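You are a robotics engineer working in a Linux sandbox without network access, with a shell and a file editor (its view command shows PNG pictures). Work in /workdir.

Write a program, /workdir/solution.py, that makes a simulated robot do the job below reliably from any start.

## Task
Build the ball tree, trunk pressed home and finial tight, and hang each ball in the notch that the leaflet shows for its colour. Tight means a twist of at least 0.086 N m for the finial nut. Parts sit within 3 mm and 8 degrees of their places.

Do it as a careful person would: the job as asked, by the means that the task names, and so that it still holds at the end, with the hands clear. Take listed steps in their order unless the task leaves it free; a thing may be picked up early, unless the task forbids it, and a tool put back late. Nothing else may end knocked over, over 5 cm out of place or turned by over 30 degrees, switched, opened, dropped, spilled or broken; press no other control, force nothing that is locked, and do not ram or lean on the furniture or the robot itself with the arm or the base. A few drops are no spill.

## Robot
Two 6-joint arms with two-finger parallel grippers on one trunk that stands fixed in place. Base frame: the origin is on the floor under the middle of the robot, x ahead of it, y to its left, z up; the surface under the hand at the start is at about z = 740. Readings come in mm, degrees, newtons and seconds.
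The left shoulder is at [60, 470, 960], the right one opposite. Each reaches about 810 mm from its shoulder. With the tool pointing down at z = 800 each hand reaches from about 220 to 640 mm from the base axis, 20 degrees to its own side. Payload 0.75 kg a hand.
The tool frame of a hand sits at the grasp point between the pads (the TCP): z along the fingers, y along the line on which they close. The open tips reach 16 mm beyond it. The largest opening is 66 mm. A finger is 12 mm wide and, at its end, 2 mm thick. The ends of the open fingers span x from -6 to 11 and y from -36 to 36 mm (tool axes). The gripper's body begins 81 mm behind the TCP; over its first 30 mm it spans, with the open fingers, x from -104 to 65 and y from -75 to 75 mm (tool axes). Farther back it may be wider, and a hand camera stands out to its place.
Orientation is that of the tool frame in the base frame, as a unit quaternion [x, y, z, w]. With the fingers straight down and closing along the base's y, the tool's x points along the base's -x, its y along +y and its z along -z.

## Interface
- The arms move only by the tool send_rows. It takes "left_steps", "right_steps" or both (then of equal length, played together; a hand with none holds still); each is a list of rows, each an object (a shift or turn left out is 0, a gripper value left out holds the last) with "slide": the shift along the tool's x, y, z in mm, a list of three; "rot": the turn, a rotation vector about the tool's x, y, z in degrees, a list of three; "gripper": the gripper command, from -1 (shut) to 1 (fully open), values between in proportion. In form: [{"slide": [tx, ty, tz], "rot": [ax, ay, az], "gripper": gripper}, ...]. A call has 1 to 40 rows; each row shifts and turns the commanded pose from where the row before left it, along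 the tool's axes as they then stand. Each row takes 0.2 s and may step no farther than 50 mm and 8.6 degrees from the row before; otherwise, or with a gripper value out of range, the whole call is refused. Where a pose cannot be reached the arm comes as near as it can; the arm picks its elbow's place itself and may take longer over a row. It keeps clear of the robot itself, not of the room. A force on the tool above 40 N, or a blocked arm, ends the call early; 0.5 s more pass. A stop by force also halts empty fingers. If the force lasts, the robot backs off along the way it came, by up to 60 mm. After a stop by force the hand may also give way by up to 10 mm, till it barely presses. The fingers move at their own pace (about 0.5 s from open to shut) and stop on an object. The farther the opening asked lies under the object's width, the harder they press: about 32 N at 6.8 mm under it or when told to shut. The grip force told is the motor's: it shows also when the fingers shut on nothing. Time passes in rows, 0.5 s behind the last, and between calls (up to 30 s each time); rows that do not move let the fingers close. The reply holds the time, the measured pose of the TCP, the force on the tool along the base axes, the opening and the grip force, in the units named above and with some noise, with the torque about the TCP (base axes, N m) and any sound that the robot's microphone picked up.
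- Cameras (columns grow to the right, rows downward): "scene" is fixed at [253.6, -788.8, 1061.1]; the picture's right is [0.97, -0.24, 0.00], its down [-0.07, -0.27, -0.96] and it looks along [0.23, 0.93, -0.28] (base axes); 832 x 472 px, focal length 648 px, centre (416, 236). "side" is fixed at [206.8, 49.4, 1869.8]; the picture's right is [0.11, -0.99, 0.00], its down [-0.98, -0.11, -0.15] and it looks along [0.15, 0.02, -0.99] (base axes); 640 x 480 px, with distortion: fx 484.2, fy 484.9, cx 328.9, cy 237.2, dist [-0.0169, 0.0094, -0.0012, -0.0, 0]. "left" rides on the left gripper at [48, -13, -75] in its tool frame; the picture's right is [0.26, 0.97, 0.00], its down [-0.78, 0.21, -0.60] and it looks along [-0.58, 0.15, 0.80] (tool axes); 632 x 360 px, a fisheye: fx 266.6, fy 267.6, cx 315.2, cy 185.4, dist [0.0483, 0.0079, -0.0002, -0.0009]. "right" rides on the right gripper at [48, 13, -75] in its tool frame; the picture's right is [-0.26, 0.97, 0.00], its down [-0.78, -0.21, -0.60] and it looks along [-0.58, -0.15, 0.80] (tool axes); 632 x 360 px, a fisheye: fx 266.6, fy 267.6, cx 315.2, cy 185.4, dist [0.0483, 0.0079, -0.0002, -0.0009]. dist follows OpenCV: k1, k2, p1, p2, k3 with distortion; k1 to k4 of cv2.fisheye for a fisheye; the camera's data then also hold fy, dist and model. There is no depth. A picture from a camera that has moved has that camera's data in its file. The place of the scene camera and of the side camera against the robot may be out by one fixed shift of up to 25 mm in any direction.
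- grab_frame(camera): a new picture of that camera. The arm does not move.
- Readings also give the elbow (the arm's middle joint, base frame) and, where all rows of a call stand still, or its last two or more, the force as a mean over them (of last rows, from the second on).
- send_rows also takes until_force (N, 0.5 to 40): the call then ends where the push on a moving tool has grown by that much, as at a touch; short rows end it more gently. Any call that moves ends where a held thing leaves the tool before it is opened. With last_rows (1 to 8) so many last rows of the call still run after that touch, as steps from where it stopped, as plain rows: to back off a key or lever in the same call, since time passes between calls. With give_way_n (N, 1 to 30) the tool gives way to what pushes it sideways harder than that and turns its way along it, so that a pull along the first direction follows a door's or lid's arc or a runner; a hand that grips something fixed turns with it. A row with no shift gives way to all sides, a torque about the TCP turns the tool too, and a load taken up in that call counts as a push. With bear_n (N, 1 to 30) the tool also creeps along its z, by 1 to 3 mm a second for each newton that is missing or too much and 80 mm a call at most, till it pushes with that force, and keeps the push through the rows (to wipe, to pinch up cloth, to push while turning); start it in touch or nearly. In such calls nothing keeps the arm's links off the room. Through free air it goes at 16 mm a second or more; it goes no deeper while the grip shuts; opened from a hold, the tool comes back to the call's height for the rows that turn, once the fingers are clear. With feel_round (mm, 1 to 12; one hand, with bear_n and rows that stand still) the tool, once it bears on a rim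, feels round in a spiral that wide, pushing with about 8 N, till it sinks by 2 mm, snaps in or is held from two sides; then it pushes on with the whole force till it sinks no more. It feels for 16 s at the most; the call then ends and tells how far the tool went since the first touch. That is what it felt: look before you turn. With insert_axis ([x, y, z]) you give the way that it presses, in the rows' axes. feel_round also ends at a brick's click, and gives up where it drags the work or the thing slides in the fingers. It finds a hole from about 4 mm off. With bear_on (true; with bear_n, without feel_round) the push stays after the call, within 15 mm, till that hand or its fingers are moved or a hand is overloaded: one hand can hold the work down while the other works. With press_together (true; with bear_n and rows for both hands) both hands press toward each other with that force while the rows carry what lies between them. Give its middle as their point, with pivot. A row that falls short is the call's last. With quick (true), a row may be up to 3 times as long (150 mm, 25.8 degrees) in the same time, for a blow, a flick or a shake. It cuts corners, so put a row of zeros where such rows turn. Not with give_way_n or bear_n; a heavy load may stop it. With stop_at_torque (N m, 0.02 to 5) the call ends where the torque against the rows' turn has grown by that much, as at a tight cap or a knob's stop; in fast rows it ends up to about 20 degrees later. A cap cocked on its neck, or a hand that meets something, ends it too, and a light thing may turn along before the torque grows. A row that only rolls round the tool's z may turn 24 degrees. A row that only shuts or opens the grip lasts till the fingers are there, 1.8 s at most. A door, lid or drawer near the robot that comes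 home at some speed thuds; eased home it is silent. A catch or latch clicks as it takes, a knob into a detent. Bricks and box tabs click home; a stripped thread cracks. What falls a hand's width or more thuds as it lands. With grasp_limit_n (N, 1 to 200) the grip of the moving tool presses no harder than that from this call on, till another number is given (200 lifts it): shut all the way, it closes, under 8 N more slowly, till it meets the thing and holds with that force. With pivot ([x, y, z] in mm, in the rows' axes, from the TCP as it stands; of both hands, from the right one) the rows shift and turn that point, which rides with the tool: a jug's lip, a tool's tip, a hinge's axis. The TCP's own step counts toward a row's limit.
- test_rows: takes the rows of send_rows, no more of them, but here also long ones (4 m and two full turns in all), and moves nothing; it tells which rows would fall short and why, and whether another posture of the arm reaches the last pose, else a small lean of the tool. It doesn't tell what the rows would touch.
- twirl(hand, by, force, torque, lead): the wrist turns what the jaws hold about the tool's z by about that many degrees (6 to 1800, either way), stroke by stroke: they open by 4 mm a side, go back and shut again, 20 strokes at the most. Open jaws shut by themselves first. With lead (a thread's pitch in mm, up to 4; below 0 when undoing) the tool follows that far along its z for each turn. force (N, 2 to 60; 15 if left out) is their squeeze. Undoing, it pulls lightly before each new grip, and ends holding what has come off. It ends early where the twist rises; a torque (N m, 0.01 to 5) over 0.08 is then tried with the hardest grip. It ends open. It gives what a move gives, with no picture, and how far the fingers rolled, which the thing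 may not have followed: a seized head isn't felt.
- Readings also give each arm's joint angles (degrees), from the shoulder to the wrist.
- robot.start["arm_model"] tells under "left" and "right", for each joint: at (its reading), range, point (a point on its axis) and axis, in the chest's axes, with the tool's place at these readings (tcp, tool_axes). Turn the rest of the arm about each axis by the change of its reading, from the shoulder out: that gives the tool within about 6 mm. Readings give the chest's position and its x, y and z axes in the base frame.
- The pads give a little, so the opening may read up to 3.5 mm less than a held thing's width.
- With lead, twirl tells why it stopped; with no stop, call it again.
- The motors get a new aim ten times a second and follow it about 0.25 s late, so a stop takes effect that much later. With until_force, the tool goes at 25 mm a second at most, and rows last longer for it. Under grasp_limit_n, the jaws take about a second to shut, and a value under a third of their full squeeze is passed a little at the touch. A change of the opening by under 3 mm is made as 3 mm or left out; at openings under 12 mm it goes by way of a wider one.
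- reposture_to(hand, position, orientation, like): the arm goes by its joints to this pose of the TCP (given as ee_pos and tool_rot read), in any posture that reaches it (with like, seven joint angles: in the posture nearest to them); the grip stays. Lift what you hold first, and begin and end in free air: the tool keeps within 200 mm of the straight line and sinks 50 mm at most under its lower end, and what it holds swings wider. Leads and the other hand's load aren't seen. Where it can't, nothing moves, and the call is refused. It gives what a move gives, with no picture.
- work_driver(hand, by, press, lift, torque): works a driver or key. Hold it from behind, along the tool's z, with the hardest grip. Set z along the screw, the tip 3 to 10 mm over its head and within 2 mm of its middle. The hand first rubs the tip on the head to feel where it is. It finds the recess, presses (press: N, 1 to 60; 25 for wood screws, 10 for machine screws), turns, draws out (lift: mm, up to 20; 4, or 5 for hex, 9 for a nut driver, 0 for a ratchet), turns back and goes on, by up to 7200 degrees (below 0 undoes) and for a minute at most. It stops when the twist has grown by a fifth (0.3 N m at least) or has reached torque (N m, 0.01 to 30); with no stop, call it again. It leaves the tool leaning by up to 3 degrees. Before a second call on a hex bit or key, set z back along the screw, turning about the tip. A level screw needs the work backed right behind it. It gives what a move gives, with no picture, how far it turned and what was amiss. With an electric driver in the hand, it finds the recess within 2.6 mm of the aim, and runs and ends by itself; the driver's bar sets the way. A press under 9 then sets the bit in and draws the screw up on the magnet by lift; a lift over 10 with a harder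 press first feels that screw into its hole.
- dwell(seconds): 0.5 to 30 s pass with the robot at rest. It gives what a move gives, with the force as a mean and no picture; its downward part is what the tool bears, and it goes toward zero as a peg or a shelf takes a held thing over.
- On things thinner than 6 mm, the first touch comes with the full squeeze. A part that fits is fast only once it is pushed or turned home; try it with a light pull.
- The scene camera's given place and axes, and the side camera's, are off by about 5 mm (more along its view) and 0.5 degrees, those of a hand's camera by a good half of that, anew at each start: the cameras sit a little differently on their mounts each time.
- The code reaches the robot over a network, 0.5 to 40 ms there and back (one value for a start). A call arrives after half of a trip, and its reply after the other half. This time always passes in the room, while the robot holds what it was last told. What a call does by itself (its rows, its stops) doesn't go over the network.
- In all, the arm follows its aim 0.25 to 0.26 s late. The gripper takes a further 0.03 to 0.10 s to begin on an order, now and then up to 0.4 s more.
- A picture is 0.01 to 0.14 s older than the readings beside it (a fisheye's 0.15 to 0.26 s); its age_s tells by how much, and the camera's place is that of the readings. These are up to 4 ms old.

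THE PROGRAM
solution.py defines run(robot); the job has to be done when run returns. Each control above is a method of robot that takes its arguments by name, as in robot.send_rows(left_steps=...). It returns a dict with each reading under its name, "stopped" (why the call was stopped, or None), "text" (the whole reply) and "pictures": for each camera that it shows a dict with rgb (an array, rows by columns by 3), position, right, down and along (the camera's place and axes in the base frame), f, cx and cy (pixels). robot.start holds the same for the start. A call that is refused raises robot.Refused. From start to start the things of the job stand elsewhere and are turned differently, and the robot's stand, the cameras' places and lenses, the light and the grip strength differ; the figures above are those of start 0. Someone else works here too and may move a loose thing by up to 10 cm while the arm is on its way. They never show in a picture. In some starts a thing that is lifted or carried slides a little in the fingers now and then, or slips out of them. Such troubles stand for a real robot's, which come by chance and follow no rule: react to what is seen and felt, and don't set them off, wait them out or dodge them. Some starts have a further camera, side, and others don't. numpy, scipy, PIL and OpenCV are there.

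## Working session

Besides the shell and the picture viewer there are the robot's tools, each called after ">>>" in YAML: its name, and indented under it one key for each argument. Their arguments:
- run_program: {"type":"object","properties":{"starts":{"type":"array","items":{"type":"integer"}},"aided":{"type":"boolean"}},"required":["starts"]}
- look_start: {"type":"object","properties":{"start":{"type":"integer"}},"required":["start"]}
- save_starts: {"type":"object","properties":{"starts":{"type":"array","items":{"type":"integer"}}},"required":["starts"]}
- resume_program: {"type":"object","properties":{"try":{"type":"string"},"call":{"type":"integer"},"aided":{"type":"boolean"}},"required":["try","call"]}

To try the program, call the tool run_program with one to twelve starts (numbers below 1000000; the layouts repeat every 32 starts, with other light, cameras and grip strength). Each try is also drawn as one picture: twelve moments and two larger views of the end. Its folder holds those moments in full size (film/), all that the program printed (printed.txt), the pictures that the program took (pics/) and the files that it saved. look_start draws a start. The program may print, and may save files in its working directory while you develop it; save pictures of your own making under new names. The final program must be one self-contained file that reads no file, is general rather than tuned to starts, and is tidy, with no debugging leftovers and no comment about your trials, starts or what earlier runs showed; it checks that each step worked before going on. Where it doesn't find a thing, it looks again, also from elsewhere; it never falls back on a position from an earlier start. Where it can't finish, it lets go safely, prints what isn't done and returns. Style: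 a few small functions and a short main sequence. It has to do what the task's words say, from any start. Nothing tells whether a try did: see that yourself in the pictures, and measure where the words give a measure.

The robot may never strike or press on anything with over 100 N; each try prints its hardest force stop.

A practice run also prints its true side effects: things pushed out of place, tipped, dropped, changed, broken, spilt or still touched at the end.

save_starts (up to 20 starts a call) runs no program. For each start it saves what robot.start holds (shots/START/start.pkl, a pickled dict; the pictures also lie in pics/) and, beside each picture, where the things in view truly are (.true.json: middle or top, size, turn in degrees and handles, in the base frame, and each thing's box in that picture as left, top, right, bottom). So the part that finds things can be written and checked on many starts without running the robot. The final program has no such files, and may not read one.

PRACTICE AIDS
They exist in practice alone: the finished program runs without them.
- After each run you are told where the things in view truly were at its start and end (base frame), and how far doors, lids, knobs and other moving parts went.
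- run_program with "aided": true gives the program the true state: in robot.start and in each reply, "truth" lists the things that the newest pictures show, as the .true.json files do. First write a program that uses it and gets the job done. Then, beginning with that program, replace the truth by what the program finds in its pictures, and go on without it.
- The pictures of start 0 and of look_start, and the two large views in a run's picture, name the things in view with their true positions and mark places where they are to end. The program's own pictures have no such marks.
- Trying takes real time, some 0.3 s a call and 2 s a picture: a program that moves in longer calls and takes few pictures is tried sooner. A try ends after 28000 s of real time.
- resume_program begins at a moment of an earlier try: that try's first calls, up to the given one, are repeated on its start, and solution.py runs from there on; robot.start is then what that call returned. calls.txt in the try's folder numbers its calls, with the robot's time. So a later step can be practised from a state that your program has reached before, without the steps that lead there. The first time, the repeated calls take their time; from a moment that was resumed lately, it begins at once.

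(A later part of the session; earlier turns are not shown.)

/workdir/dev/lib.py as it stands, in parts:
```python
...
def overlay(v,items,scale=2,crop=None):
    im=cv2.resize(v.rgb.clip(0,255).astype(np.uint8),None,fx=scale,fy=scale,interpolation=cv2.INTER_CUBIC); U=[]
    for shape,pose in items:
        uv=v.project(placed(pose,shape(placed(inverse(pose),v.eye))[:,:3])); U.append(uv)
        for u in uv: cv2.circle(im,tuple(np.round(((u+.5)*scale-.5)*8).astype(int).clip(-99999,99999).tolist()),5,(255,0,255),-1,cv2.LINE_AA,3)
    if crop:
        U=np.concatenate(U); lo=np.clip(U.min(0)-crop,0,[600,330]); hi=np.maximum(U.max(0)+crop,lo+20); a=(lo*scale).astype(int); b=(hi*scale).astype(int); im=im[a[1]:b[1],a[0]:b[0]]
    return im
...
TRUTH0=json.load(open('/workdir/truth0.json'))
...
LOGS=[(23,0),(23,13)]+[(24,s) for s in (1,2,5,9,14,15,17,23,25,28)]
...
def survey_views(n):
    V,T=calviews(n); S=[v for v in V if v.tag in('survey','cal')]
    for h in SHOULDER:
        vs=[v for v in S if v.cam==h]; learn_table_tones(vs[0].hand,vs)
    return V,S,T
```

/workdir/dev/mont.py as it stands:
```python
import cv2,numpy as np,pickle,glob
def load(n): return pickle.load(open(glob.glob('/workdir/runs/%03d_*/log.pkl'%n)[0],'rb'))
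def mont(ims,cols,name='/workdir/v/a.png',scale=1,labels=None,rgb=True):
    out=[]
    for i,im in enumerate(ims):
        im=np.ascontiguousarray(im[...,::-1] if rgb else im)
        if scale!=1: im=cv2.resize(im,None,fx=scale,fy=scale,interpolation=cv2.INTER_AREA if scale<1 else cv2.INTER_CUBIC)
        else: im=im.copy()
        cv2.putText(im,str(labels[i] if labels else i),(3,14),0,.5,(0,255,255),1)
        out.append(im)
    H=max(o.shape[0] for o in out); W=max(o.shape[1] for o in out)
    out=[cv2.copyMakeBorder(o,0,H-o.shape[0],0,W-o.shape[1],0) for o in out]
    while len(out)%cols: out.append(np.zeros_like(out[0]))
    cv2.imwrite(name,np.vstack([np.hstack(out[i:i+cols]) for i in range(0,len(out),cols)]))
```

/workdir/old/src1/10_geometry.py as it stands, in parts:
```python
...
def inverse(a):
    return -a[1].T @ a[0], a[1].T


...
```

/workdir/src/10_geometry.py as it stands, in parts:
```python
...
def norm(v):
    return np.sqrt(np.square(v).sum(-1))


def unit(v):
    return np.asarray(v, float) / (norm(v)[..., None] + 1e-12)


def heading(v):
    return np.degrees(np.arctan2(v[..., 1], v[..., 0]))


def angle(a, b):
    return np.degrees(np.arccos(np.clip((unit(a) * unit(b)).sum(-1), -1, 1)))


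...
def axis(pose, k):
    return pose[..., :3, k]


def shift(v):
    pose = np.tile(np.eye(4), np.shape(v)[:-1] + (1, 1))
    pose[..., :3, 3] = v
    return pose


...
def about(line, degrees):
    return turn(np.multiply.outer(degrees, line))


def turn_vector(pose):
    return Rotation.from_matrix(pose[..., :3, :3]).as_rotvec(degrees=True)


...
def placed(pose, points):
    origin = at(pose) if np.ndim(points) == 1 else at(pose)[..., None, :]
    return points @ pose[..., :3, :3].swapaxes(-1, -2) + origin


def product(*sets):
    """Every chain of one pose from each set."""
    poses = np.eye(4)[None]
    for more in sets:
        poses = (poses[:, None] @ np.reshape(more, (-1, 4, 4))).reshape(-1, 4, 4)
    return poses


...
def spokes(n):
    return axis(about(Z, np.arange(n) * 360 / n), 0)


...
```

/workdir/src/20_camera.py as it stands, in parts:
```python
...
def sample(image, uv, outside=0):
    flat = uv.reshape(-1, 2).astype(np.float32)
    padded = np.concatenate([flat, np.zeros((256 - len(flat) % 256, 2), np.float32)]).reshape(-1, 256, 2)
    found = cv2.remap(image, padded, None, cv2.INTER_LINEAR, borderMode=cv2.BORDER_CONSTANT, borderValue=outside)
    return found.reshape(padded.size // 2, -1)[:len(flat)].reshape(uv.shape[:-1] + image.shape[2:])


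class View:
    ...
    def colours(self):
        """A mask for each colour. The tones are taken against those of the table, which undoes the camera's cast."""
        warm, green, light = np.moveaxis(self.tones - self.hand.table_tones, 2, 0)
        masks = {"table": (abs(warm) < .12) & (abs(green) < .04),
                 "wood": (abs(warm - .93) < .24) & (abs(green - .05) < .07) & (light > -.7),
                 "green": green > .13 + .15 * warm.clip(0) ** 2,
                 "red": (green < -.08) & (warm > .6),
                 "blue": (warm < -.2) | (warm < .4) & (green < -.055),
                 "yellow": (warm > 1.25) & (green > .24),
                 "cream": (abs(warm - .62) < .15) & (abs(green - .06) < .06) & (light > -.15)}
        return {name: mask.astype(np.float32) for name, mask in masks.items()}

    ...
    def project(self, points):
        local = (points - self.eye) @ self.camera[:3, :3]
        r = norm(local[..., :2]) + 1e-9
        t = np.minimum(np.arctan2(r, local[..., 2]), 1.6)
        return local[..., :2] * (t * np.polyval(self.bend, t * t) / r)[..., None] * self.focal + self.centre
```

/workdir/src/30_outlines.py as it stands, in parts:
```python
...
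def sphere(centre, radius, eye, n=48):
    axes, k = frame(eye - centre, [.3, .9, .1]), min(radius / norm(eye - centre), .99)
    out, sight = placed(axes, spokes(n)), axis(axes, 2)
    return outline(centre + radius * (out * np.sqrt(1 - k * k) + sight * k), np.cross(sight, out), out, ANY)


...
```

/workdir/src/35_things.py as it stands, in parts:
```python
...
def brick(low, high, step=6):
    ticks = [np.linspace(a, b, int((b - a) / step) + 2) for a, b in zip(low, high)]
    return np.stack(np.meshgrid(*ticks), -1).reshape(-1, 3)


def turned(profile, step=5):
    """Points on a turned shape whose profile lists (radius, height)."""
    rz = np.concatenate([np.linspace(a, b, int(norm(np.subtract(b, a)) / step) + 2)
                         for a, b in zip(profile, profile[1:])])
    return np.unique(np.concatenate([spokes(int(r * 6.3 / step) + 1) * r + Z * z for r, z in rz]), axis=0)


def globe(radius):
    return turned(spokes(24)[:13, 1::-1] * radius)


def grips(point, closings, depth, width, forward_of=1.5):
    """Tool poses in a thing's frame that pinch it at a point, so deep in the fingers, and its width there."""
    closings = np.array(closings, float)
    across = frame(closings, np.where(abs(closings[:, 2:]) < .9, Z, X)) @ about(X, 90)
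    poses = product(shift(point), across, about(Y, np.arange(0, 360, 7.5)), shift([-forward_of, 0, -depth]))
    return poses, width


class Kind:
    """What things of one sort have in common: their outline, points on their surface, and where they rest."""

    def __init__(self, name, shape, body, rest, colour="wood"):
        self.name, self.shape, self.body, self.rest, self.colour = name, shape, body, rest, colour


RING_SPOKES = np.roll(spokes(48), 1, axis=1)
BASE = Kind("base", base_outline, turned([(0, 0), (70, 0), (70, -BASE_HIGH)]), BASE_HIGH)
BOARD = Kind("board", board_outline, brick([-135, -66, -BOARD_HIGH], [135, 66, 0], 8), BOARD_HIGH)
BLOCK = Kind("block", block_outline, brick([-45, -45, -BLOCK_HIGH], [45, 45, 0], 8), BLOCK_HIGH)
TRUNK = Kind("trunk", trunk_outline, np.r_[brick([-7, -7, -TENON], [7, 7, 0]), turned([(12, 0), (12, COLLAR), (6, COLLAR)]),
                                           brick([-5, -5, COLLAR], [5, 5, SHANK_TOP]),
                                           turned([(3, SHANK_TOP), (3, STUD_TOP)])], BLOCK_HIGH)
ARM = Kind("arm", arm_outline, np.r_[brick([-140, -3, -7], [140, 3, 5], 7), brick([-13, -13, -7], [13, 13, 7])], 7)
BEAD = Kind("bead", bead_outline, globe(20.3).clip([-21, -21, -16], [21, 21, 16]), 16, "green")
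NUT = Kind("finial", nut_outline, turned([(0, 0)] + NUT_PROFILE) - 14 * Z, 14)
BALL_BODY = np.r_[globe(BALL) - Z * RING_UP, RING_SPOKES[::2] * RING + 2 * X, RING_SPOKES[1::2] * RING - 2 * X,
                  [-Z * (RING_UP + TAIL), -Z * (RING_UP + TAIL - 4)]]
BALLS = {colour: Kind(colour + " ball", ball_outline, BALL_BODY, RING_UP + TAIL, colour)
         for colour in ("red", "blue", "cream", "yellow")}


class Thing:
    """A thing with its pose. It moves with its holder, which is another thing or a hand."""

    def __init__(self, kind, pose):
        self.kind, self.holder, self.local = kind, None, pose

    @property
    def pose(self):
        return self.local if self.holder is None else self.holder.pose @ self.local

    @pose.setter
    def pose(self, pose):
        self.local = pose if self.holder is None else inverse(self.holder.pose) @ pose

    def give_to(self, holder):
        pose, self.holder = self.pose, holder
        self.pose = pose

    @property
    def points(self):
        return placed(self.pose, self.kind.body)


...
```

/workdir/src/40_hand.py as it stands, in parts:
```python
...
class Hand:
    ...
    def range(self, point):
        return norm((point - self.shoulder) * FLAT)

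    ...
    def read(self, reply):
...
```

```bash
cd /workdir; python3 - <<'E'
import json,numpy as np
T=json.load(open('truth0.json'))
print(sorted({t['name'] for s in T.values() for t in s}))
for n in ('green bead','notched arm','finial nut','tree trunk','tree base','ball board'):
    a=np.array([[*t['centre'],t['tilt'],np.hypot(t['centre'][0]-60,t['centre'][1]-470)] for s in T.values() for t in s if t['name']==n]); print(n,len(a),a.min(0).round(),a.max(0).round())
print(sorted(int(np.hypot(t['centre'][0]-60,t['centre'][1]-470)) for s in T.values() for t in s if t['name']=='tree base'))
print(sorted(int(t['tilt']) for s in T.values() for t in s if t['name'].endswith(' ball') and t['tilt']>2))
E
grep -n "def " old/src1/*.py | cut -c1-150 | tail -40
```

```text
['ball board', 'blue ball', 'cream ball', 'finial nut', 'green bead', 'notched arm', 'red ball', 'tree base', 'tree trunk', 'yellow ball']
green bead 64 [216. 101. 756.   0. 192.] [718. 764. 756.   0. 662.]
notched arm 64 [291. 173. 747.   0. 236.] [738. 711. 747.   0. 682.]
finial nut 32 [207. 248. 753.  98. 207.] [687. 672. 753.  98. 630.]
tree trunk 32 [345. 407. 856.   0. 288.] [619. 668. 856.   0. 569.]
tree base 32 [316.  39. 754.   0. 283.] [612. 349. 754.   0. 612.]
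ball board 32 [ 320. -260.  750.    0.  530.] [470.  40. 750.   0. 797.]
[283, 339, 371, 387, 393, 396, 397, 401, 401, 424, 432, 433, 456, 475, 476, 476, 480, 498, 508, 511, 519, 537, 542, 547, 549, 549, 551, 551, 554, 587, 594, 612]
[13, 16, 18, 20, 84, 92, 98, 98, 98, 98, 98, 98, 98, 101, 103, 107, 109, 109, 110, 110, 110, 110, 110, 110, 110, 110, 110, 110, 110, 110]
old/src1/20_camera.py:46:    def project(self, points):
old/src1/20_camera.py:52:    def ray(self, uv):
old/src1/30_contours.py:14:def outline(points, tangent, outward, kind):
old/src1/30_contours.py:19:def moved(rows, pose):
old/src1/30_contours.py:23:def spokes(n):
old/src1/30_contours.py:28:def segment(a, b, outward, kind, step):
old/src1/30_contours.py:33:def circle(centre, radius, kind, n):
old/src1/30_contours.py:38:def square_hole(z, half):
old/src1/30_contours.py:43:def box(low, high, eye, step):
old/src1/30_contours.py:56:def lathe(profile, eye, kind=WOOD, n=48, step=2):
old/src1/30_contours.py:73:def sphere(centre, radius, eye, n=48):
old/src1/30_contours.py:79:def behind_sphere(points, centre, radius, eye):
old/src1/30_contours.py:85:def base_outline(eye):
old/src1/30_contours.py:90:def board_outline(eye):
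old/src1/30_contours.py:96:def block_outline(eye):
old/src1/30_contours.py:101:def trunk_outline(eye):
old/src1/30_contours.py:110:def arm_outline(eye):
old/src1/30_contours.py:119:def bead_outline(eye):
old/src1/30_contours.py:126:def nut_outline(eye):
old/src1/30_contours.py:131:def ring_outline(eye):
old/src1/30_contours.py:144:def ball_outline(eye):
old/src1/30_contours.py:150:def find_edges(view, rows, reach):
old/src1/30_contours.py:182:    def __init__(self, views, shape, guess, spread, reaches=(8, 5, 3, 2, 2)):
old/src1/30_contours.py:198:    def measure(self, view, shape, reach):
old/src1/40_hand.py:13:    def __init__(self, robot, side):
old/src1/40_hand.py:23:    def true_pose(self, q):
old/src1/40_hand.py:26:    def true_lens(self):
old/src1/40_hand.py:30:    def pose(self):
old/src1/40_hand.py:33:    def joints(self, pose):
old/src1/40_hand.py:41:    def read(self, reply):
old/src1/40_hand.py:49:    def follows(self, q, command):
old/src1/40_hand.py:54:    def send(self, commands, opening=None, free=True, **options):
old/src1/40_hand.py:74:    def track(self, path, **options):
old/src1/40_hand.py:84:    def line(self, *poses, step=25, **options):
old/src1/40_hand.py:91:    def swing(self, *poses, **options):
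old/src1/40_hand.py:100:    def trim(self, goal, point=0 * Z, within=.7, tries=4):
old/src1/40_hand.py:111:    def grip(self, opening, force=200):
old/src1/40_hand.py:114:    def look(self):
old/src1/40_hand.py:118:    def facing(self, target, R, distance):
old/src1/40_hand.py:123:    def bearing(self, point):
```

```bash
cd /workdir; python3 - <<'E'
s=open('src/20_camera.py').read()
s=s.replace('"table": (abs(warm) < .12) & (abs(green) < .04)','"table": (abs(warm) < .17) & (abs(green) < .045)')
s=s.replace('''"green": green > .13 + .15 * warm.clip(0) ** 2,''','''"green": (green > .13 + .15 * warm ** 2) & (light < .15),
                 "brass": (green > .12) & (warm > .75),''')
open('src/20_camera.py','w').write(s)
s=open('src/35_things.py').read()
a=s.index('def grips('); b=s.index('class Thing:')
s=s[:a]+'''class Kind:
    """What things of one sort have in common.

    The body holds points on the surface. Loose on the table, the middle is at the given level, and the thing is in
    one of its postures, turned by one of its yaws. A fit that reaches the mark is believed.
    """

    def __init__(self, name, shape, body, level, postures=np.eye(4), yaws=(0,), middle=0 * Z, colour="wood", mark=.55):
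        self.name, self.shape, self.body, self.level, self.middle = name, shape, body, level, middle
        self.postures, self.yaws, self.colour, self.mark = product(postures), yaws, colour, mark

    def posed(self, place, turns):
        return shift(place) @ turns @ shift(-self.middle)


THIRDS = about(Z, [0, 30, 60])
RING_POINTS = np.roll(spokes(24), 1, axis=1) * (RING + RING_BORE) / 2
BALL_BODY = np.r_[globe(BALL) - Z * RING_UP, RING_POINTS + 2 * X, RING_POINTS - 2 * X, np.outer([22, 66, 69], -Z)]
BALL_POSTURES = np.r_[about(Z, range(0, 180, 10)),
                      product(about(Z, range(0, 360, 8)), about(Y, range(8, 121, 8)), about(Z, range(0, 180, 15)))]
TRUNK_BODY = np.r_[brick([-7, -7, -TENON], [7, 7, 0]), turned([(12, 0), (12, COLLAR), (6, COLLAR)]),
                   brick([-5, -5, COLLAR], [5, 5, SHANK_TOP]), turned([(3, SHANK_TOP), (3, STUD_TOP)])]

BASE = Kind("base", base_outline, turned([(0, 0), (70, 0), (70, -BASE_HIGH)]), BASE_HIGH, THIRDS)
BOARD = Kind("board", board_outline, brick([-135, -66, -BOARD_HIGH], [135, 66, 0], 8), BOARD_HIGH, yaws=range(0, 180, 3))
BLOCK = Kind("block", block_outline, brick([-45, -45, -BLOCK_HIGH], [45, 45, 0], 8), BLOCK_HIGH, yaws=range(0, 90, 4))
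TRUNK = Kind("trunk", trunk_outline, TRUNK_BODY, 12, about(Y, 90) @ THIRDS, range(0, 360, 3), 50 * Z, mark=.45)
ARM = Kind("arm", arm_outline, np.r_[brick([-140, -3, -7], [140, 3, 5], 7), brick([-13, -13, -7], [13, 13, 7])], 7,
           yaws=range(0, 180, 2), mark=.45)
BEAD = Kind("bead", bead_outline, globe(20.3).clip([-21, -21, -16], [21, 21, 16]), 16, THIRDS, colour="green")
NUT = Kind("finial", nut_outline, turned([(0, 0)] + NUT_PROFILE) - 14 * Z, 14,
           np.r_[[np.eye(4)], product(about(Z, range(0, 360, 30)), about(Y, 98))])
BALLS = {colour: Kind(colour + " ball", ball_outline, BALL_BODY, 28, BALL_POSTURES, middle=-Z * RING_UP, colour=colour,
                      mark=.42) for colour in ("red", "blue", "cream", "yellow")}
SUPPORTS = BASE, BOARD, BLOCK


'''+s[b:]
s=s.replace('''    @property
    def points(self):
        return placed(self.pose, self.kind.body)
''','''    @property
    def points(self):
        return placed(self.pose, self.kind.body)

    @property
    def middle(self):
        return placed(self.pose, self.kind.middle)
''')
open('src/35_things.py','w').write(s)
E
cat > src/50_search.py <<'E'


# ---------------------------------------------------------------- finding things

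CELL = 2.5
GRID = np.stack(np.meshgrid(np.arange(180, 920, CELL), np.arange(-620, 920, CELL), [TABLE], indexing="ij"), -1)[:, :, 0]


def learn_table_tones(hand, views):
    points = brick([300, -150, TABLE], [620, 550, TABLE], 10)
    pixels = [(view, view.project(points)) for view in views]
    hand.table_tones = np.median(np.concatenate([sample(view.tones, uv)[sample(view.hidden, uv, 1) == 0]
                                                 for view, uv in pixels]), 0)


def draw_hull(image, points):
    hull = cv2.convexHull(points.round().astype(np.int32))
    return cv2.polylines(cv2.fillConvexPoly(image, hull, 1), [hull], True, 1, 3)


def coverage(views, colour, points, known=()):
    """How much of a colour the views show at these points. What the known things hide counts as not seen."""
    total, weight = 0, 1e-3
    for view in views:
        hidden, uv, sight = view.hidden.copy(), view.project(points), view.eye - points
        for thing in known:
            draw_hull(hidden, view.project(thing.points))
        seen = (sample(hidden, uv, 1) == 0) * (sight[..., 2] * 300 / norm(sight) ** 2) ** 4
        total, weight = total + seen * sample(view.colours[colour], uv), weight + seen
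    return (total / weight).astype(np.float32)


def stencil(kind, yaw):
    """A filter that is positive on a thing's footprint and negative on a rim around it."""
    cells = (placed(kind.posed(0 * Z, about(Z, yaw) @ kind.postures[0]), kind.body * .93)[:, :2] / CELL).round().astype(int)
    half = abs(cells).max() + 8
    inside = np.zeros((2 * half + 1,) * 2, np.float32)
    inside[tuple((cells + half).T)] = 1
    inside = cv2.morphologyEx(inside, cv2.MORPH_CLOSE, np.ones((5, 5)))
    rim = cv2.dilate(inside, np.ones((11, 11))) - cv2.dilate(inside, np.ones((3, 3)))
    return inside / inside.sum() - rim / rim.sum()


def search(kind, views, allowed, known):
    """The place and yaw at which the views show a footprint best, within the allowed cells, and how well."""
    rows, columns = np.nonzero(allowed)
    margin = int(norm(kind.body - kind.middle).max() / CELL) + 6
    window = tuple(slice(max(k.min() - margin, 0), k.max() + margin) for k in (rows, columns))
    points = GRID[window] + Z * kind.level
    known = [thing for thing in known if thing.kind.colour == kind.colour or thing.kind not in SUPPORTS]
    cover = coverage(views, kind.colour, points, known)
    scores = np.array([cv2.filter2D(cover, -1, stencil(kind, yaw), borderType=cv2.BORDER_CONSTANT) * allowed[window]
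                       for yaw in kind.yaws])
    k, i, j = np.unravel_index(scores.argmax(), scores.shape)
    return points[i, j], kind.yaws[k], scores.max()


def likely_rings(views, poses, centre):
    """The few poses of a ball, not alike, whose ring covers most brass."""
    rings, merit = placed(poses, RING_POINTS), 0
    for view in views:
        uv, sight = view.project(rings), centre - view.eye
        unseen = (angle(rings - view.eye, sight) < np.degrees(BALL / norm(sight))) | (sample(view.hidden, uv, 1) > 0)
        merit = merit + np.where(unseen, .35, sample(cv2.GaussianBlur(view.colours["brass"], (0, 0), 1), uv)).mean(1)
    merit, best = merit - (rings[..., 2].min(1) < TABLE - 5), []
    for _ in range(3):
        best.append(poses[merit.argmax()])
        merit[(norm(at(poses) - at(best[-1])) < 12) & (abs(axis(poses, 0) @ axis(best[-1], 0)) > .9)] = -1
    return best


def locate(kind, views, place, yaw=0):
    """The best fit of a thing whose middle is near the place, in whichever posture."""
    spread, reaches = [7, 7, 2, .5, .5, 20 if len(kind.postures) > 1 else 4], (14, 10, 6, 4, 2, 2)
    if kind.colour != "wood":
        place = at(Fit(views, lambda eye: sphere(0 * Z, BALL, eye), shift(place), [8, 8, 5, 1, 1, 1], reaches).pose)
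        spread, reaches = [1.5, 1.5, 1.5, 1, 1, 20], (5, 4, 3, 2, 2)
    starts = kind.posed(place, about(Z, yaw) @ kind.postures)
    if kind.shape is ball_outline:
        starts, spread = likely_rings(views, starts, place), [4, 4, 4, 8, 8, 8]
    return max((Fit(views, kind.shape, start, spread, reaches) for start in starts), key=lambda fit: fit.score)


def table_top(views, known):
    """The cells of the table that are not under a large stranger such as the leaflet, and points on the walls."""
    bare = (coverage(views, "table", GRID) > .4).astype(np.uint8)
    _, _, stats, _ = cv2.connectedComponentsWithStats(cv2.erode(bare, np.ones((5, 5))))
    left, near, wide, deep, _ = stats[1 + stats[1:, 4].argmax()]
    for thing in known:
        draw_hull(bare, (thing.points - GRID[0, 0])[:, 1::-1] / CELL)
    top = np.zeros_like(bare)
    top[near:near + deep, left:left + wide] = cv2.morphologyEx(bare, cv2.MORPH_CLOSE, np.ones((35, 35)))[
        near:near + deep, left:left + wide]
    border = cv2.morphologyEx(top, cv2.MORPH_GRADIENT, np.ones((3, 3)))
    border[:near + 4], border[:, :left + 4] = 0, 0
    feet = GRID[::3, ::3][border[::3, ::3] > 0]
    return top > 0, np.concatenate([feet + (Z + .4 * X) * height for height in range(0, 420, 10)])
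E
cat > /tmp/a.py <<'E'
import sys; sys.path.insert(0,'/workdir/dev')
from lib import *
ims=[]
for n in LOGS:
    V,S,T=survey_views(n); t0=time.time(); top=(GRID[...,0]<760)&(abs(GRID[...,1]-150)<650); K=[]; out=''
    for kind in [BASE,BOARD,BLOCK,ARM,ARM,BEAD,BEAD]+list(BALLS.values())*2+[NUT]+[NUT,ARM,BEAD]+list(BALLS.values()):
        p,yaw,sc=search(kind,S,top,K); pose=kind.posed(p,about(Z,yaw))
        if len(K)>=17: out+=' x%s%d'%(kind.name[:2],sc*100); continue
        t=min([t for t in T if t.kind is kind],key=lambda t:norm(t.middle-p)); out+=' %s%d/%d'%(kind.name[:2],sc*100,norm((t.middle-p)*FLAT))
        K.append(Thing(kind,pose))
        if kind is BLOCK: K.append(Thing(TRUNK,pose)); top,walls=table_top(S,K)
    print(n[1],out,'%.0fs'%(time.time()-t0),len(walls))
    im=(top*90).astype(np.uint8)
    for t in K: c=((t.points-GRID[0,0])[:,:2]/CELL).astype(int).clip(0,[295,615]); im[c[:,0],c[:,1]]=255
    c=((walls[walls[:,2]<741]-GRID[0,0])[:,:2]/CELL).astype(int).clip(0,[295,615]); im[c[:,0],c[:,1]]=200
    ims.append(np.dstack([im[::-1,::-1]]*3))
mont(ims,3,labels=[n[1] for n in LOGS],scale=.8)
E
time python3 /tmp/a.py
```

```text
0  ba85/3 bo68/4 bl76/3 ar79/4 ar74/5 be54/2 be47/4 re86/4 bl70/3 cr74/27 ye62/4 re78/2 bl68/2 cr50/9 ye57/3 fi93/2 xfi7 xar11 xbe0 xre3 xbl3 xcr42 xye0 23s 6132
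13  ba87/2 bo69/10 bl79/4 ar84/2 ar78/2 be52/4 be49/4 re71/24 bl74/3 cr77/3 ye72/1 re70/2 bl65/1 cr67/4 ye68/2 fi93/3 xfi26 xar33 xbe0 xre4 xbl3 xcr54 xye0 20s 4032
1  ba86/3 bo65/28 bl78/5 ar75/2 ar74/2 be60/3 be51/1 re77/1 bl75/3 cr69/1 ye68/17 re62/1 bl61/2 cr57/1 ye66/2 fi93/2 xfi72 xar47 xbe0 xre0 xbl0 xcr41 xye0 21s 2940
2  ba89/2 bo69/6 bl71/3 ar77/1 ar76/2 be49/0 be46/0 re72/1 bl83/24 cr62/2 ye75/2 re66/1 bl73/2 cr61/2 ye65/2 fi79/6 xfi24 xar13 xbe0 xre1 xbl0 xcr40 xye0 18s 8106
5  ba88/2 bo64/5 bl73/2 ar81/2 ar80/5 be57/2 be50/3 re74/1 bl65/2 cr69/1 ye69/26 re64/2 bl64/11 cr60/0 ye68/0 fi91/2 xfi17 xar10 xbe0 xre1 xbl2 xcr43 xye1 18s 3864
9  ba85/3 bo72/7 bl79/3 ar75/2 ar65/1 be55/1 be51/1 re83/1 bl72/0 cr71/0 ye70/2 re81/0 bl62/1 cr59/0 ye69/0 fi94/1 xfi33 xar20 xbe0 xre0 xbl1 xcr37 xye0 20s 12264
14  ba87/2 bo70/6 bl78/2 ar82/1 ar74/1 be54/0 be52/0 re80/2 bl74/3 cr76/1 ye73/1 re76/3 bl64/1 cr70/2 ye73/3 fi90/1 xfi31 xar17 xbe0 xre2 xbl1 xcr38 xye0 23s 3528
15  ba85/0 bo69/4 bl78/1 ar74/1 ar73/1 be51/0 be51/1 re71/2 bl68/2 cr78/10 ye74/1 re73/0 bl65/2 cr50/1 ye63/2 fi90/1 xfi26 xar19 xbe0 xre2 xbl2 xcr40 xye0 21s 14028
17  ba87/2 bo74/5 bl80/4 ar79/1 ar75/1 be53/2 be49/6 re68/1 bl75/3 cr80/25 ye71/0 re63/1 bl66/1 cr55/2 ye66/1 fi75/3 xfi14 xar11 xbe0 xre6 xbl1 xcr54 xye0 18s 12516
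23  ba84/3 bo67/4 bl82/1 ar79/1 ar77/1 be56/2 be51/2 re70/0 bl83/27 cr73/2 ye69/0 re70/1 bl80/26 cr71/5 ye67/2 fi92/1 xfi26 xar13 xbe0 xre4 xbl3 xcr41 xye0 20s 11676
25  ba85/3 bo71/7 bl76/1 ar74/2 ar72/5 be54/1 be51/2 re78/1 bl64/2 cr86/24 ye64/1 re71/0 bl62/2 cr69/0 ye64/1 fi92/3 xfi30 xar20 xbe0 xre1 xbl1 xcr40 xye0 19s 7896
28  ba86/1 bo70/7 bl79/0 ar81/1 ar76/2 be53/1 be49/0 re75/1 bl71/1 cr72/1 ye66/2 re69/1 bl65/1 cr67/1 ye63/0 fi91/1 xfi29 xar26 xbe0 xre2 xbl1 xcr46 xye0 18s 12054
real	4m30.798s
user	4m38.206s
sys	0m8.329s
```

View /workdir/v/a.png

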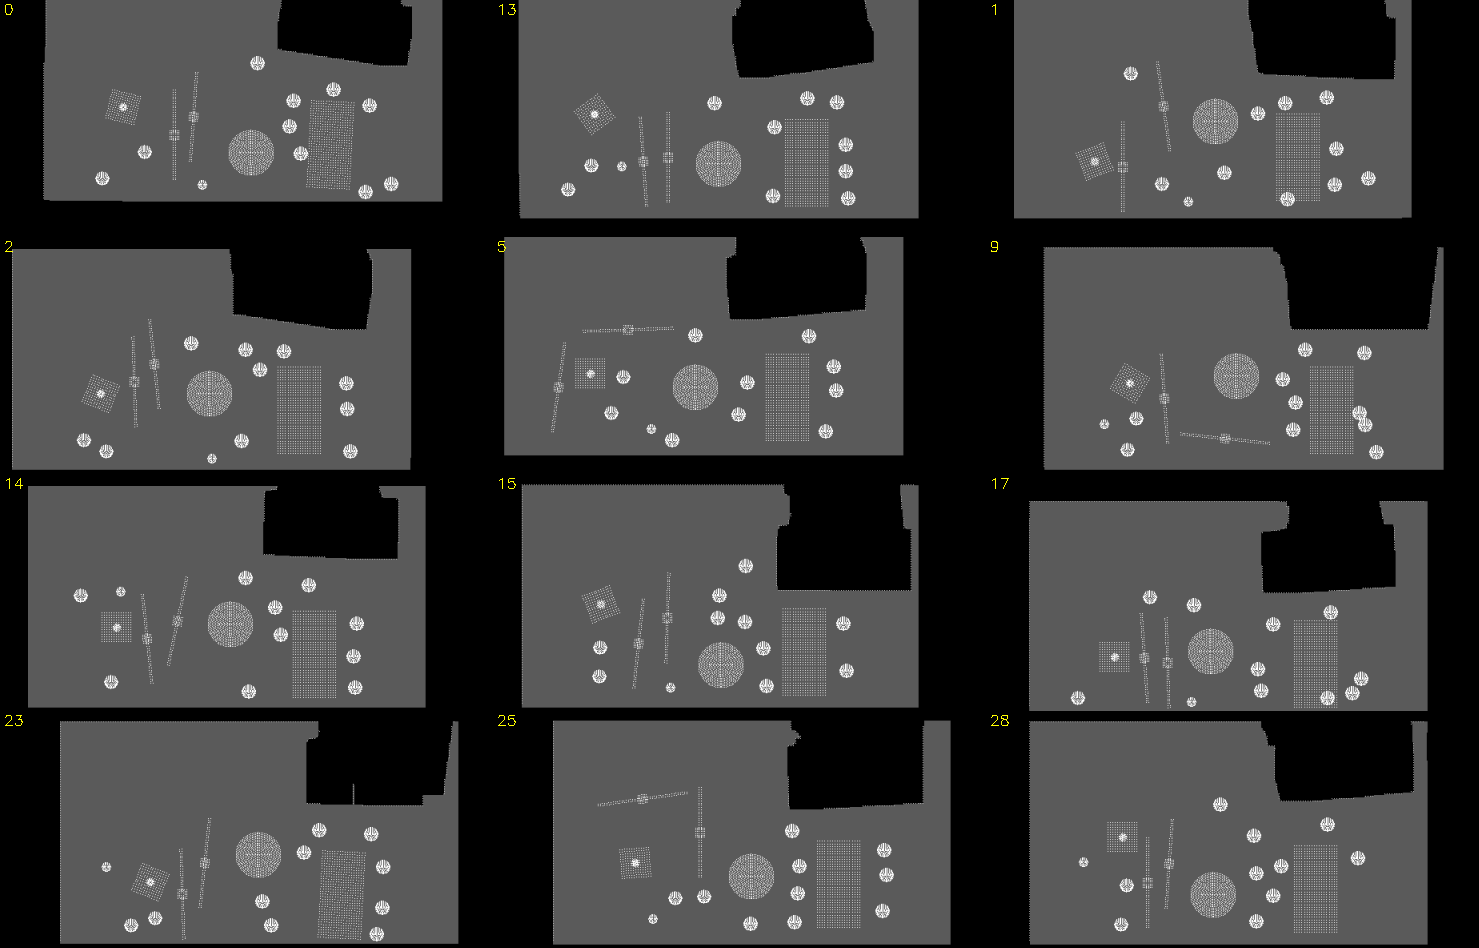

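```bash
cd /workdir; python3 - <<'E'
s=open('src/50_search.py').read()
s=s.replace('''    cells = (placed(kind.posed(0 * Z, about(Z, yaw) @ kind.postures[0]), kind.body * .93)[:, :2] / CELL).round().astype(int)
''','''    points = placed(kind.posed(0 * Z, about(Z, yaw) @ kind.postures[0]), kind.body)[:, :2]
    cells = ((points - 1.5 * unit(points)) / CELL).round().astype(int)
''')
s=s.replace('''def likely_rings(''','''def best_views(views, point, count=3):
    """The views that show a point from nearest and most freely."""
    def merit(view):
        sight = view.eye - point
        return (sample(view.hidden, view.project(point + 25 * spokes(12)), 1) == 0).mean() * sight[2] / norm(sight) ** 2
    return sorted(views, key=merit)[-count:]


def likely_rings(''')
open('src/50_search.py','w').write(s)
E
cat > /tmp/a.py <<'E'
import sys; sys.path.insert(0,'/workdir/dev')
from lib import *
ims=[]
for n in LOGS[int(sys.argv[1])::2]:
    V,S,T=survey_views(n); t0=time.time(); top=(GRID[...,0]<760)&(abs(GRID[...,1]-150)<650); K=[]; out=''
    for kind in [BASE,BOARD,BLOCK,ARM,ARM,BEAD,BEAD]+list(BALLS.values())*2+[NUT]+[NUT,BALLS['cream']]:
        p,yaw,sc=search(kind,S,top,K)
        if len(K)>=17: out+=' x%s%d@%d,%d'%(kind.name[:2],sc*100,*p[:2]); continue
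        f=locate(kind,best_views(S,p),p,yaw); K.append(Thing(kind,f.pose)); p=K[-1].middle
        t=min([t for t in T if t.kind is kind],key=lambda t:norm(t.middle-p)); out+=' %s%d/%d/%d'%(kind.name[:2],sc*100,f.score*100,norm((t.middle-p)))
        if kind is BLOCK: K.append(Thing(TRUNK,f.pose)); top,walls=table_top(S,K); top=cv2.erode(np.uint8(top),np.ones((5,25)))>0
    print(n[1],out,'%.0fs'%(time.time()-t0))
    C=[v for v in V if v.tag not in('survey','cal')]; out=''; i=0
    while i<len(C):
        m=2 if 'ball' in C[i].tag or C[i].tag=='finial' else 1; vs=C[i:i+m]; i+=m; v=vs[0]
        t=min([t for t in K if t.kind.name==v.tag],key=lambda t:norm(v.project(t.middle)-[315,120]))
        if t.kind is TRUNK: f=Fit(vs,trunk_outline,t.pose,[4,4,1,1,1,1])
        else: f=locate(t.kind,vs,t.middle,heading(axis(t.pose,0)) if t.kind is ARM else 0)
        tr=min([t2 for t2 in TRUTH0[str(n[1])] if v.tag in t2['name']],key=lambda a:norm(np.array(a['centre'])-t.middle))
        dy=(heading(axis(f.pose,2 if t.kind is NUT else 0))-tr['yaw']+45)%90-45
        out+=' %s%d t%d/%d y%d s%d'%(v.tag[:2],f.score*100,angle(axis(f.pose,2),Z),tr['tilt'],dy,norm(turn_vector(inverse(f.pose)@t.pose)*FLAT) if 0 else angle(axis(f.pose,2),axis(t.pose,2)))+';'
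        if f.score<t.kind.mark+.1 or tr['tilt']>5 and 'ball' in v.tag: ims+=[overlay(v,[(t.kind.shape,f.pose)],2,8) for v in vs if t.kind is not ARM and t.kind is not TRUNK]
    print('  ',out)
mont(ims,10,name='/workdir/v/%s.png'%'ab'[int(sys.argv[1])])
E
export OMP_NUM_THREADS=1; (python3 /tmp/a.py 0 > /tmp/o0 & python3 /tmp/a.py 1 > /tmp/o1; wait); cat /tmp/o0 /tmp/o1
```

```text
0  ba91/99/0 bo88/100/0 bl80/90/8 ar79/93/5 ar73/93/4 be54/90/3 be46/92/7 re86/53/0 bl70/67/1 cr74/78/27 ye62/59/7 re78/56/1 bl68/47/2 cr50/61/7 ye57/56/1 fi93/100/2 xfi6@342,-340 xcr16@747,2 16s
    cr70 t100/101 y0 s2; bl81 t1/0 y0 s36; fi100 t98/98 y0 s1; ye85 t120/0 y11 s154; ar92 t0/0 y0 s0; ar88 t0/0 y0 s0; be78 t0/0 y0 s0; tr64 t0/0 y0 s0; be91 t0/0 y-3 s0; re74 t1/0 y0 s19; re78 t98/98 y-1 s102; ye85 t1/0 y0 s37; cr90 t110/109 y-1 s90; bl44 t8/0 y-17 s11;
1  ba93/98/0 bo84/95/0 bl85/77/5 ar75/89/1 ar72/93/1 be61/82/3 be51/85/1 re77/55/4 bl75/57/1 cr69/57/0 ye68/57/18 re62/68/1 bl61/67/2 cr57/65/1 ye66/53/1 fi93/86/1 xfi8@667,-127 xcr15@677,5 14s
    bl48 t1/0 y-1 s2; cr76 t0/0 y0 s0; fi100 t97/98 y0 s3; cr91 t0/0 y0 s19; be98 t0/0 y0 s0; ar91 t0/0 y0 s0; be87 t0/0 y0 s0; ar94 t0/0 y0 s0; tr37 t0/0 y0 s0; ye79 t113/110 y-18 s115; re71 t0/0 y4 s39; re61 t0/0 y0 s1; bl63 t0/0 y-2 s14; ye89 t84/84 y-15 s52;
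5  ba93/97/0 bo87/99/0 bl77/83/2 ar81/69/2 ar79/92/3 be57/93/1 be49/95/3 re74/86/1 bl65/66/0 cr69/77/0 ye69/85/26 re64/72/1 bl64/58/4 cr60/75/0 ye68/69/0 fi90/100/1 xfi5@670,297 xcr24@655,122 14s
    ye73 t0/0 y-1 s0; bl62 t0/0 y2 s1; re61 t0/0 y0 s0; re75 t1/0 y0 s122; fi98 t97/98 y-1 s0; ar93 t0/0 y0 s0; be71 t0/0 y10 s0; be93 t0/0 y0 s0; tr53 t1/0 y0 s1; ar93 t0/0 y0 s0; bl85 t109/110 y1 s146; cr79 t1/0 y0 s0; cr75 t0/0 y0 s3; ye73 t95/98 y3 s4;
14  ba92/99/0 bo90/99/0 bl82/91/1 ar81/95/1 ar71/93/1 be54/95/1 be52/97/1 re80/79/1 bl74/57/1 cr76/57/1 ye73/75/1 re76/74/4 bl64/59/2 cr70/78/0 ye73/58/3 fi90/100/1 xfi15@195,-300 xcr18@657,45 14s
    ye68 t0/0 y1 s2; cr77 t0/0 y0 s0; re85 t1/0 y0 s3; re84 t0/0 y-1 s24; ar89 t0/0 y0 s0; ar88 t0/0 y0 s0; fi99 t97/98 y0 s0; tr61 t0/0 y0 s1; be95 t0/0 y1 s0; be92 t0/0 y1 s0; cr87 t108/110 y-4 s105; bl66 t1/0 y1 s29; bl62 t0/0 y1 s10; ye93 t110/110 y1 s102;
17  ba93/92/0 bo85/93/0 bl81/88/4 ar78/94/3 ar73/94/2 be53/96/3 be49/92/5 re68/70/3 bl75/49/2 cr80/56/24 ye71/59/1 re64/71/1 bl66/52/1 cr55/62/1 ye66/56/2 fi76/100/1 xfi8@275,-225 xcr34@540,-5 14s
    re81 t38/0 y19 s38; bl66 t1/0 y4 s14; fi62 t97/98 y0 s0; bl80 t0/0 y-1 s31; ye74 t3/0 y-1 s31; ar89 t0/0 y0 s0; ar95 t0/0 y0 s0; be87 t0/0 y-1 s0; tr48 t0/0 y0 s1; be91 t0/0 y-1 s0; ye76 t0/0 y0 s25; re69 t2/1 y0 s0; cr90 t32/103 y17 s5; cr86 t41/0 y26 s46;
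25  ba91/96/0 bo89/100/0 bl80/68/4 ar73/83/5 ar71/67/6 be53/91/1 be52/79/5 re78/56/0 bl64/71/2 cr86/59/24 ye64/60/1 re71/78/1 bl62/61/0 cr69/78/1 ye64/63/2 fi92/80/2 xfi24@195,577 xcr21@605,-65 14s
    bl72 t0/0 y1 s0; bl60 t0/0 y-1 s2; cr79 t0/0 y0 s1; be95 t0/0 y0 s0; be95 t0/0 y0 s0; ar92 t0/0 y0 s0; fi100 t97/98 y0 s1; ar92 t0/0 y0 s0; tr60 t0/0 y0 s1; ye82 t0/0 y-1 s11; re76 t1/0 y-2 s2; ye69 t0/0 y0 s0; re80 t0/0 y-1 s27; cr92 t109/109 y-1 s130;
13  ba92/100/0 bo88/100/0 bl84/92/5 ar84/92/2 ar76/88/3 be51/85/5 be48/94/5 re71/63/23 bl74/54/1 cr77/75/3 ye72/78/1 re70/75/2 bl65/71/1 cr67/63/5 ye68/68/1 fi93/94/3 xfi3@657,-145 xcr35@670,92 16s
    ye68 t0/0 y1 s2; ye63 t1/0 y0 s2; cr79 t0/0 y0 s0; ar94 t0/0 y1 s0; ar89 t0/0 y0 s0; fi98 t97/98 y0 s2; tr60 t0/0 y0 s0; be91 t0/0 y0 s1; be91 t0/0 y0 s0; bl75 t0/0 y2 s35; re68 t0/0 y0 s2; re93 t110/110 y0 s147; bl81 t0/0 y0 s1; cr86 t110/110 y-6 s135;
2  ba94/95/0 bo90/100/0 bl77/87/0 ar76/94/1 ar74/95/0 be49/91/2 be46/96/3 re72/63/2 bl83/40/24 cr62/70/1 ye75/61/3 re66/77/3 bl73/61/7 cr61/65/1 ye65/71/1 fi78/99/2 xfi6@197,-60 xcr17@197,815 14s
    re60 t0/0 y-3 s37; fi58 t98/98 y21 s20; ye62 t1/0 y-2 s46; bl82 t108/110 y9 s80; bl51 t108/0 y39 s106; ye56 t1/0 y0 s2; ar87 t0/0 y0 s0; ar84 t0/0 y0 s0; tr55 t1/0 y0 s1; be90 t0/0 y1 s0; be77 t0/0 y0 s0; re70 t0/0 y0 s0; cr68 t0/0 y-2 s2; cr78 t0/0 y-1 s0;
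9  ba92/99/0 bo90/95/0 bl83/72/4 ar74/93/2 ar64/91/0 be54/87/3 be51/68/4 re83/45/0 bl72/75/0 cr71/77/1 ye70/65/2 re81/56/1 bl62/65/0 cr53/57/1 ye69/61/2 fi94/80/1 xfi8@197,560 xcr17@622,-102 14s
    ye85 t124/0 y24 s124; ar95 t0/0 y0 s0; ar93 t0/0 y0 s0; be89 t0/0 y0 s0; tr44 t0/0 y0 s0; be78 t0/0 y0 s0; fi98 t97/98 y1 s2; ye77 t0/0 y2 s28; cr73 t0/2 y0 s8; re77 t1/0 y0 s23; re68 t90/92 y1 s51; bl57 t0/0 y0 s1; bl69 t0/0 y-1 s0; cr74 t0/0 y0 s0;
15  ba91/95/0 bo88/100/0 bl81/91/1 ar73/96/0 ar70/84/2 be51/94/2 be51/95/2 re71/66/2 bl68/76/1 cr78/62/11 ye74/61/1 re73/62/2 bl65/73/0 cr50/69/0 ye63/71/1 fi89/100/1 xfi17@195,562 xcr25@195,792 14s
    bl67 t0/0 y0 s0; cr95 t107/107 y0 s132; re79 t1/0 y-1 s2; ye77 t0/0 y1 s9; ye82 t0/0 y1 s2; fi98 t97/98 y0 s1; re81 t0/0 y0 s4; ar93 t0/0 y0 s0; ar94 t0/0 y0 s0; tr65 t0/0 y0 s0; be96 t0/0 y-1 s0; be92 t0/0 y-1 s1; bl65 t0/0 y0 s1; cr80 t1/0 y0 s1;
23  ba90/96/0 bo89/99/0 bl85/75/2 ar77/95/2 ar76/93/2 be55/95/1 be50/89/1 re70/82/1 bl83/75/27 cr73/77/1 ye69/61/1 re70/77/0 bl80/51/26 cr71/57/4 ye67/61/1 fi92/95/2 xfi7@197,330 xcr17@197,460 14s
    ye75 t0/0 y0 s16; re81 t0/0 y0 s2; ar91 t0/0 y0 s0; ar93 t0/0 y0 s0; be91 t0/0 y-1 s1; tr51 t0/0 y0 s0; be96 t0/0 y1 s1; fi89 t97/98 y-1 s1; re82 t0/0 y2 s0; bl70 t123/98 y6 s111; cr79 t109/110 y-3 s124; ye87 t0/0 y0 s31; cr74 t1/0 y0 s1; bl89 t96/98 y0 s1;
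28  ba92/93/0 bo89/100/0 bl80/92/2 ar82/85/2 ar75/93/2 be53/86/3 be49/97/3 re75/62/2 bl71/68/2 cr72/59/3 ye66/58/1 re69/70/2 bl65/75/4 cr67/72/0 ye63/66/2 fi91/93/6 xfi16@195,582 xcr25@630,-62 14s
    re69 t0/0 y-1 s1; cr72 t0/0 y0 s0; cr81 t0/0 y0 s23; re74 t0/0 y0 s9; ye64 t1/0 y0 s29; ye70 t1/0 y0 s115; ar95 t0/0 y0 s0; ar93 t0/0 y0 s0; be96 t0/0 y1 s0; tr53 t0/0 y0 s0; be89 t0/0 y2 s0; fi98 t97/98 y0 s0; bl79 t0/0 y0 s0; bl72 t0/0 y2 s0;
```

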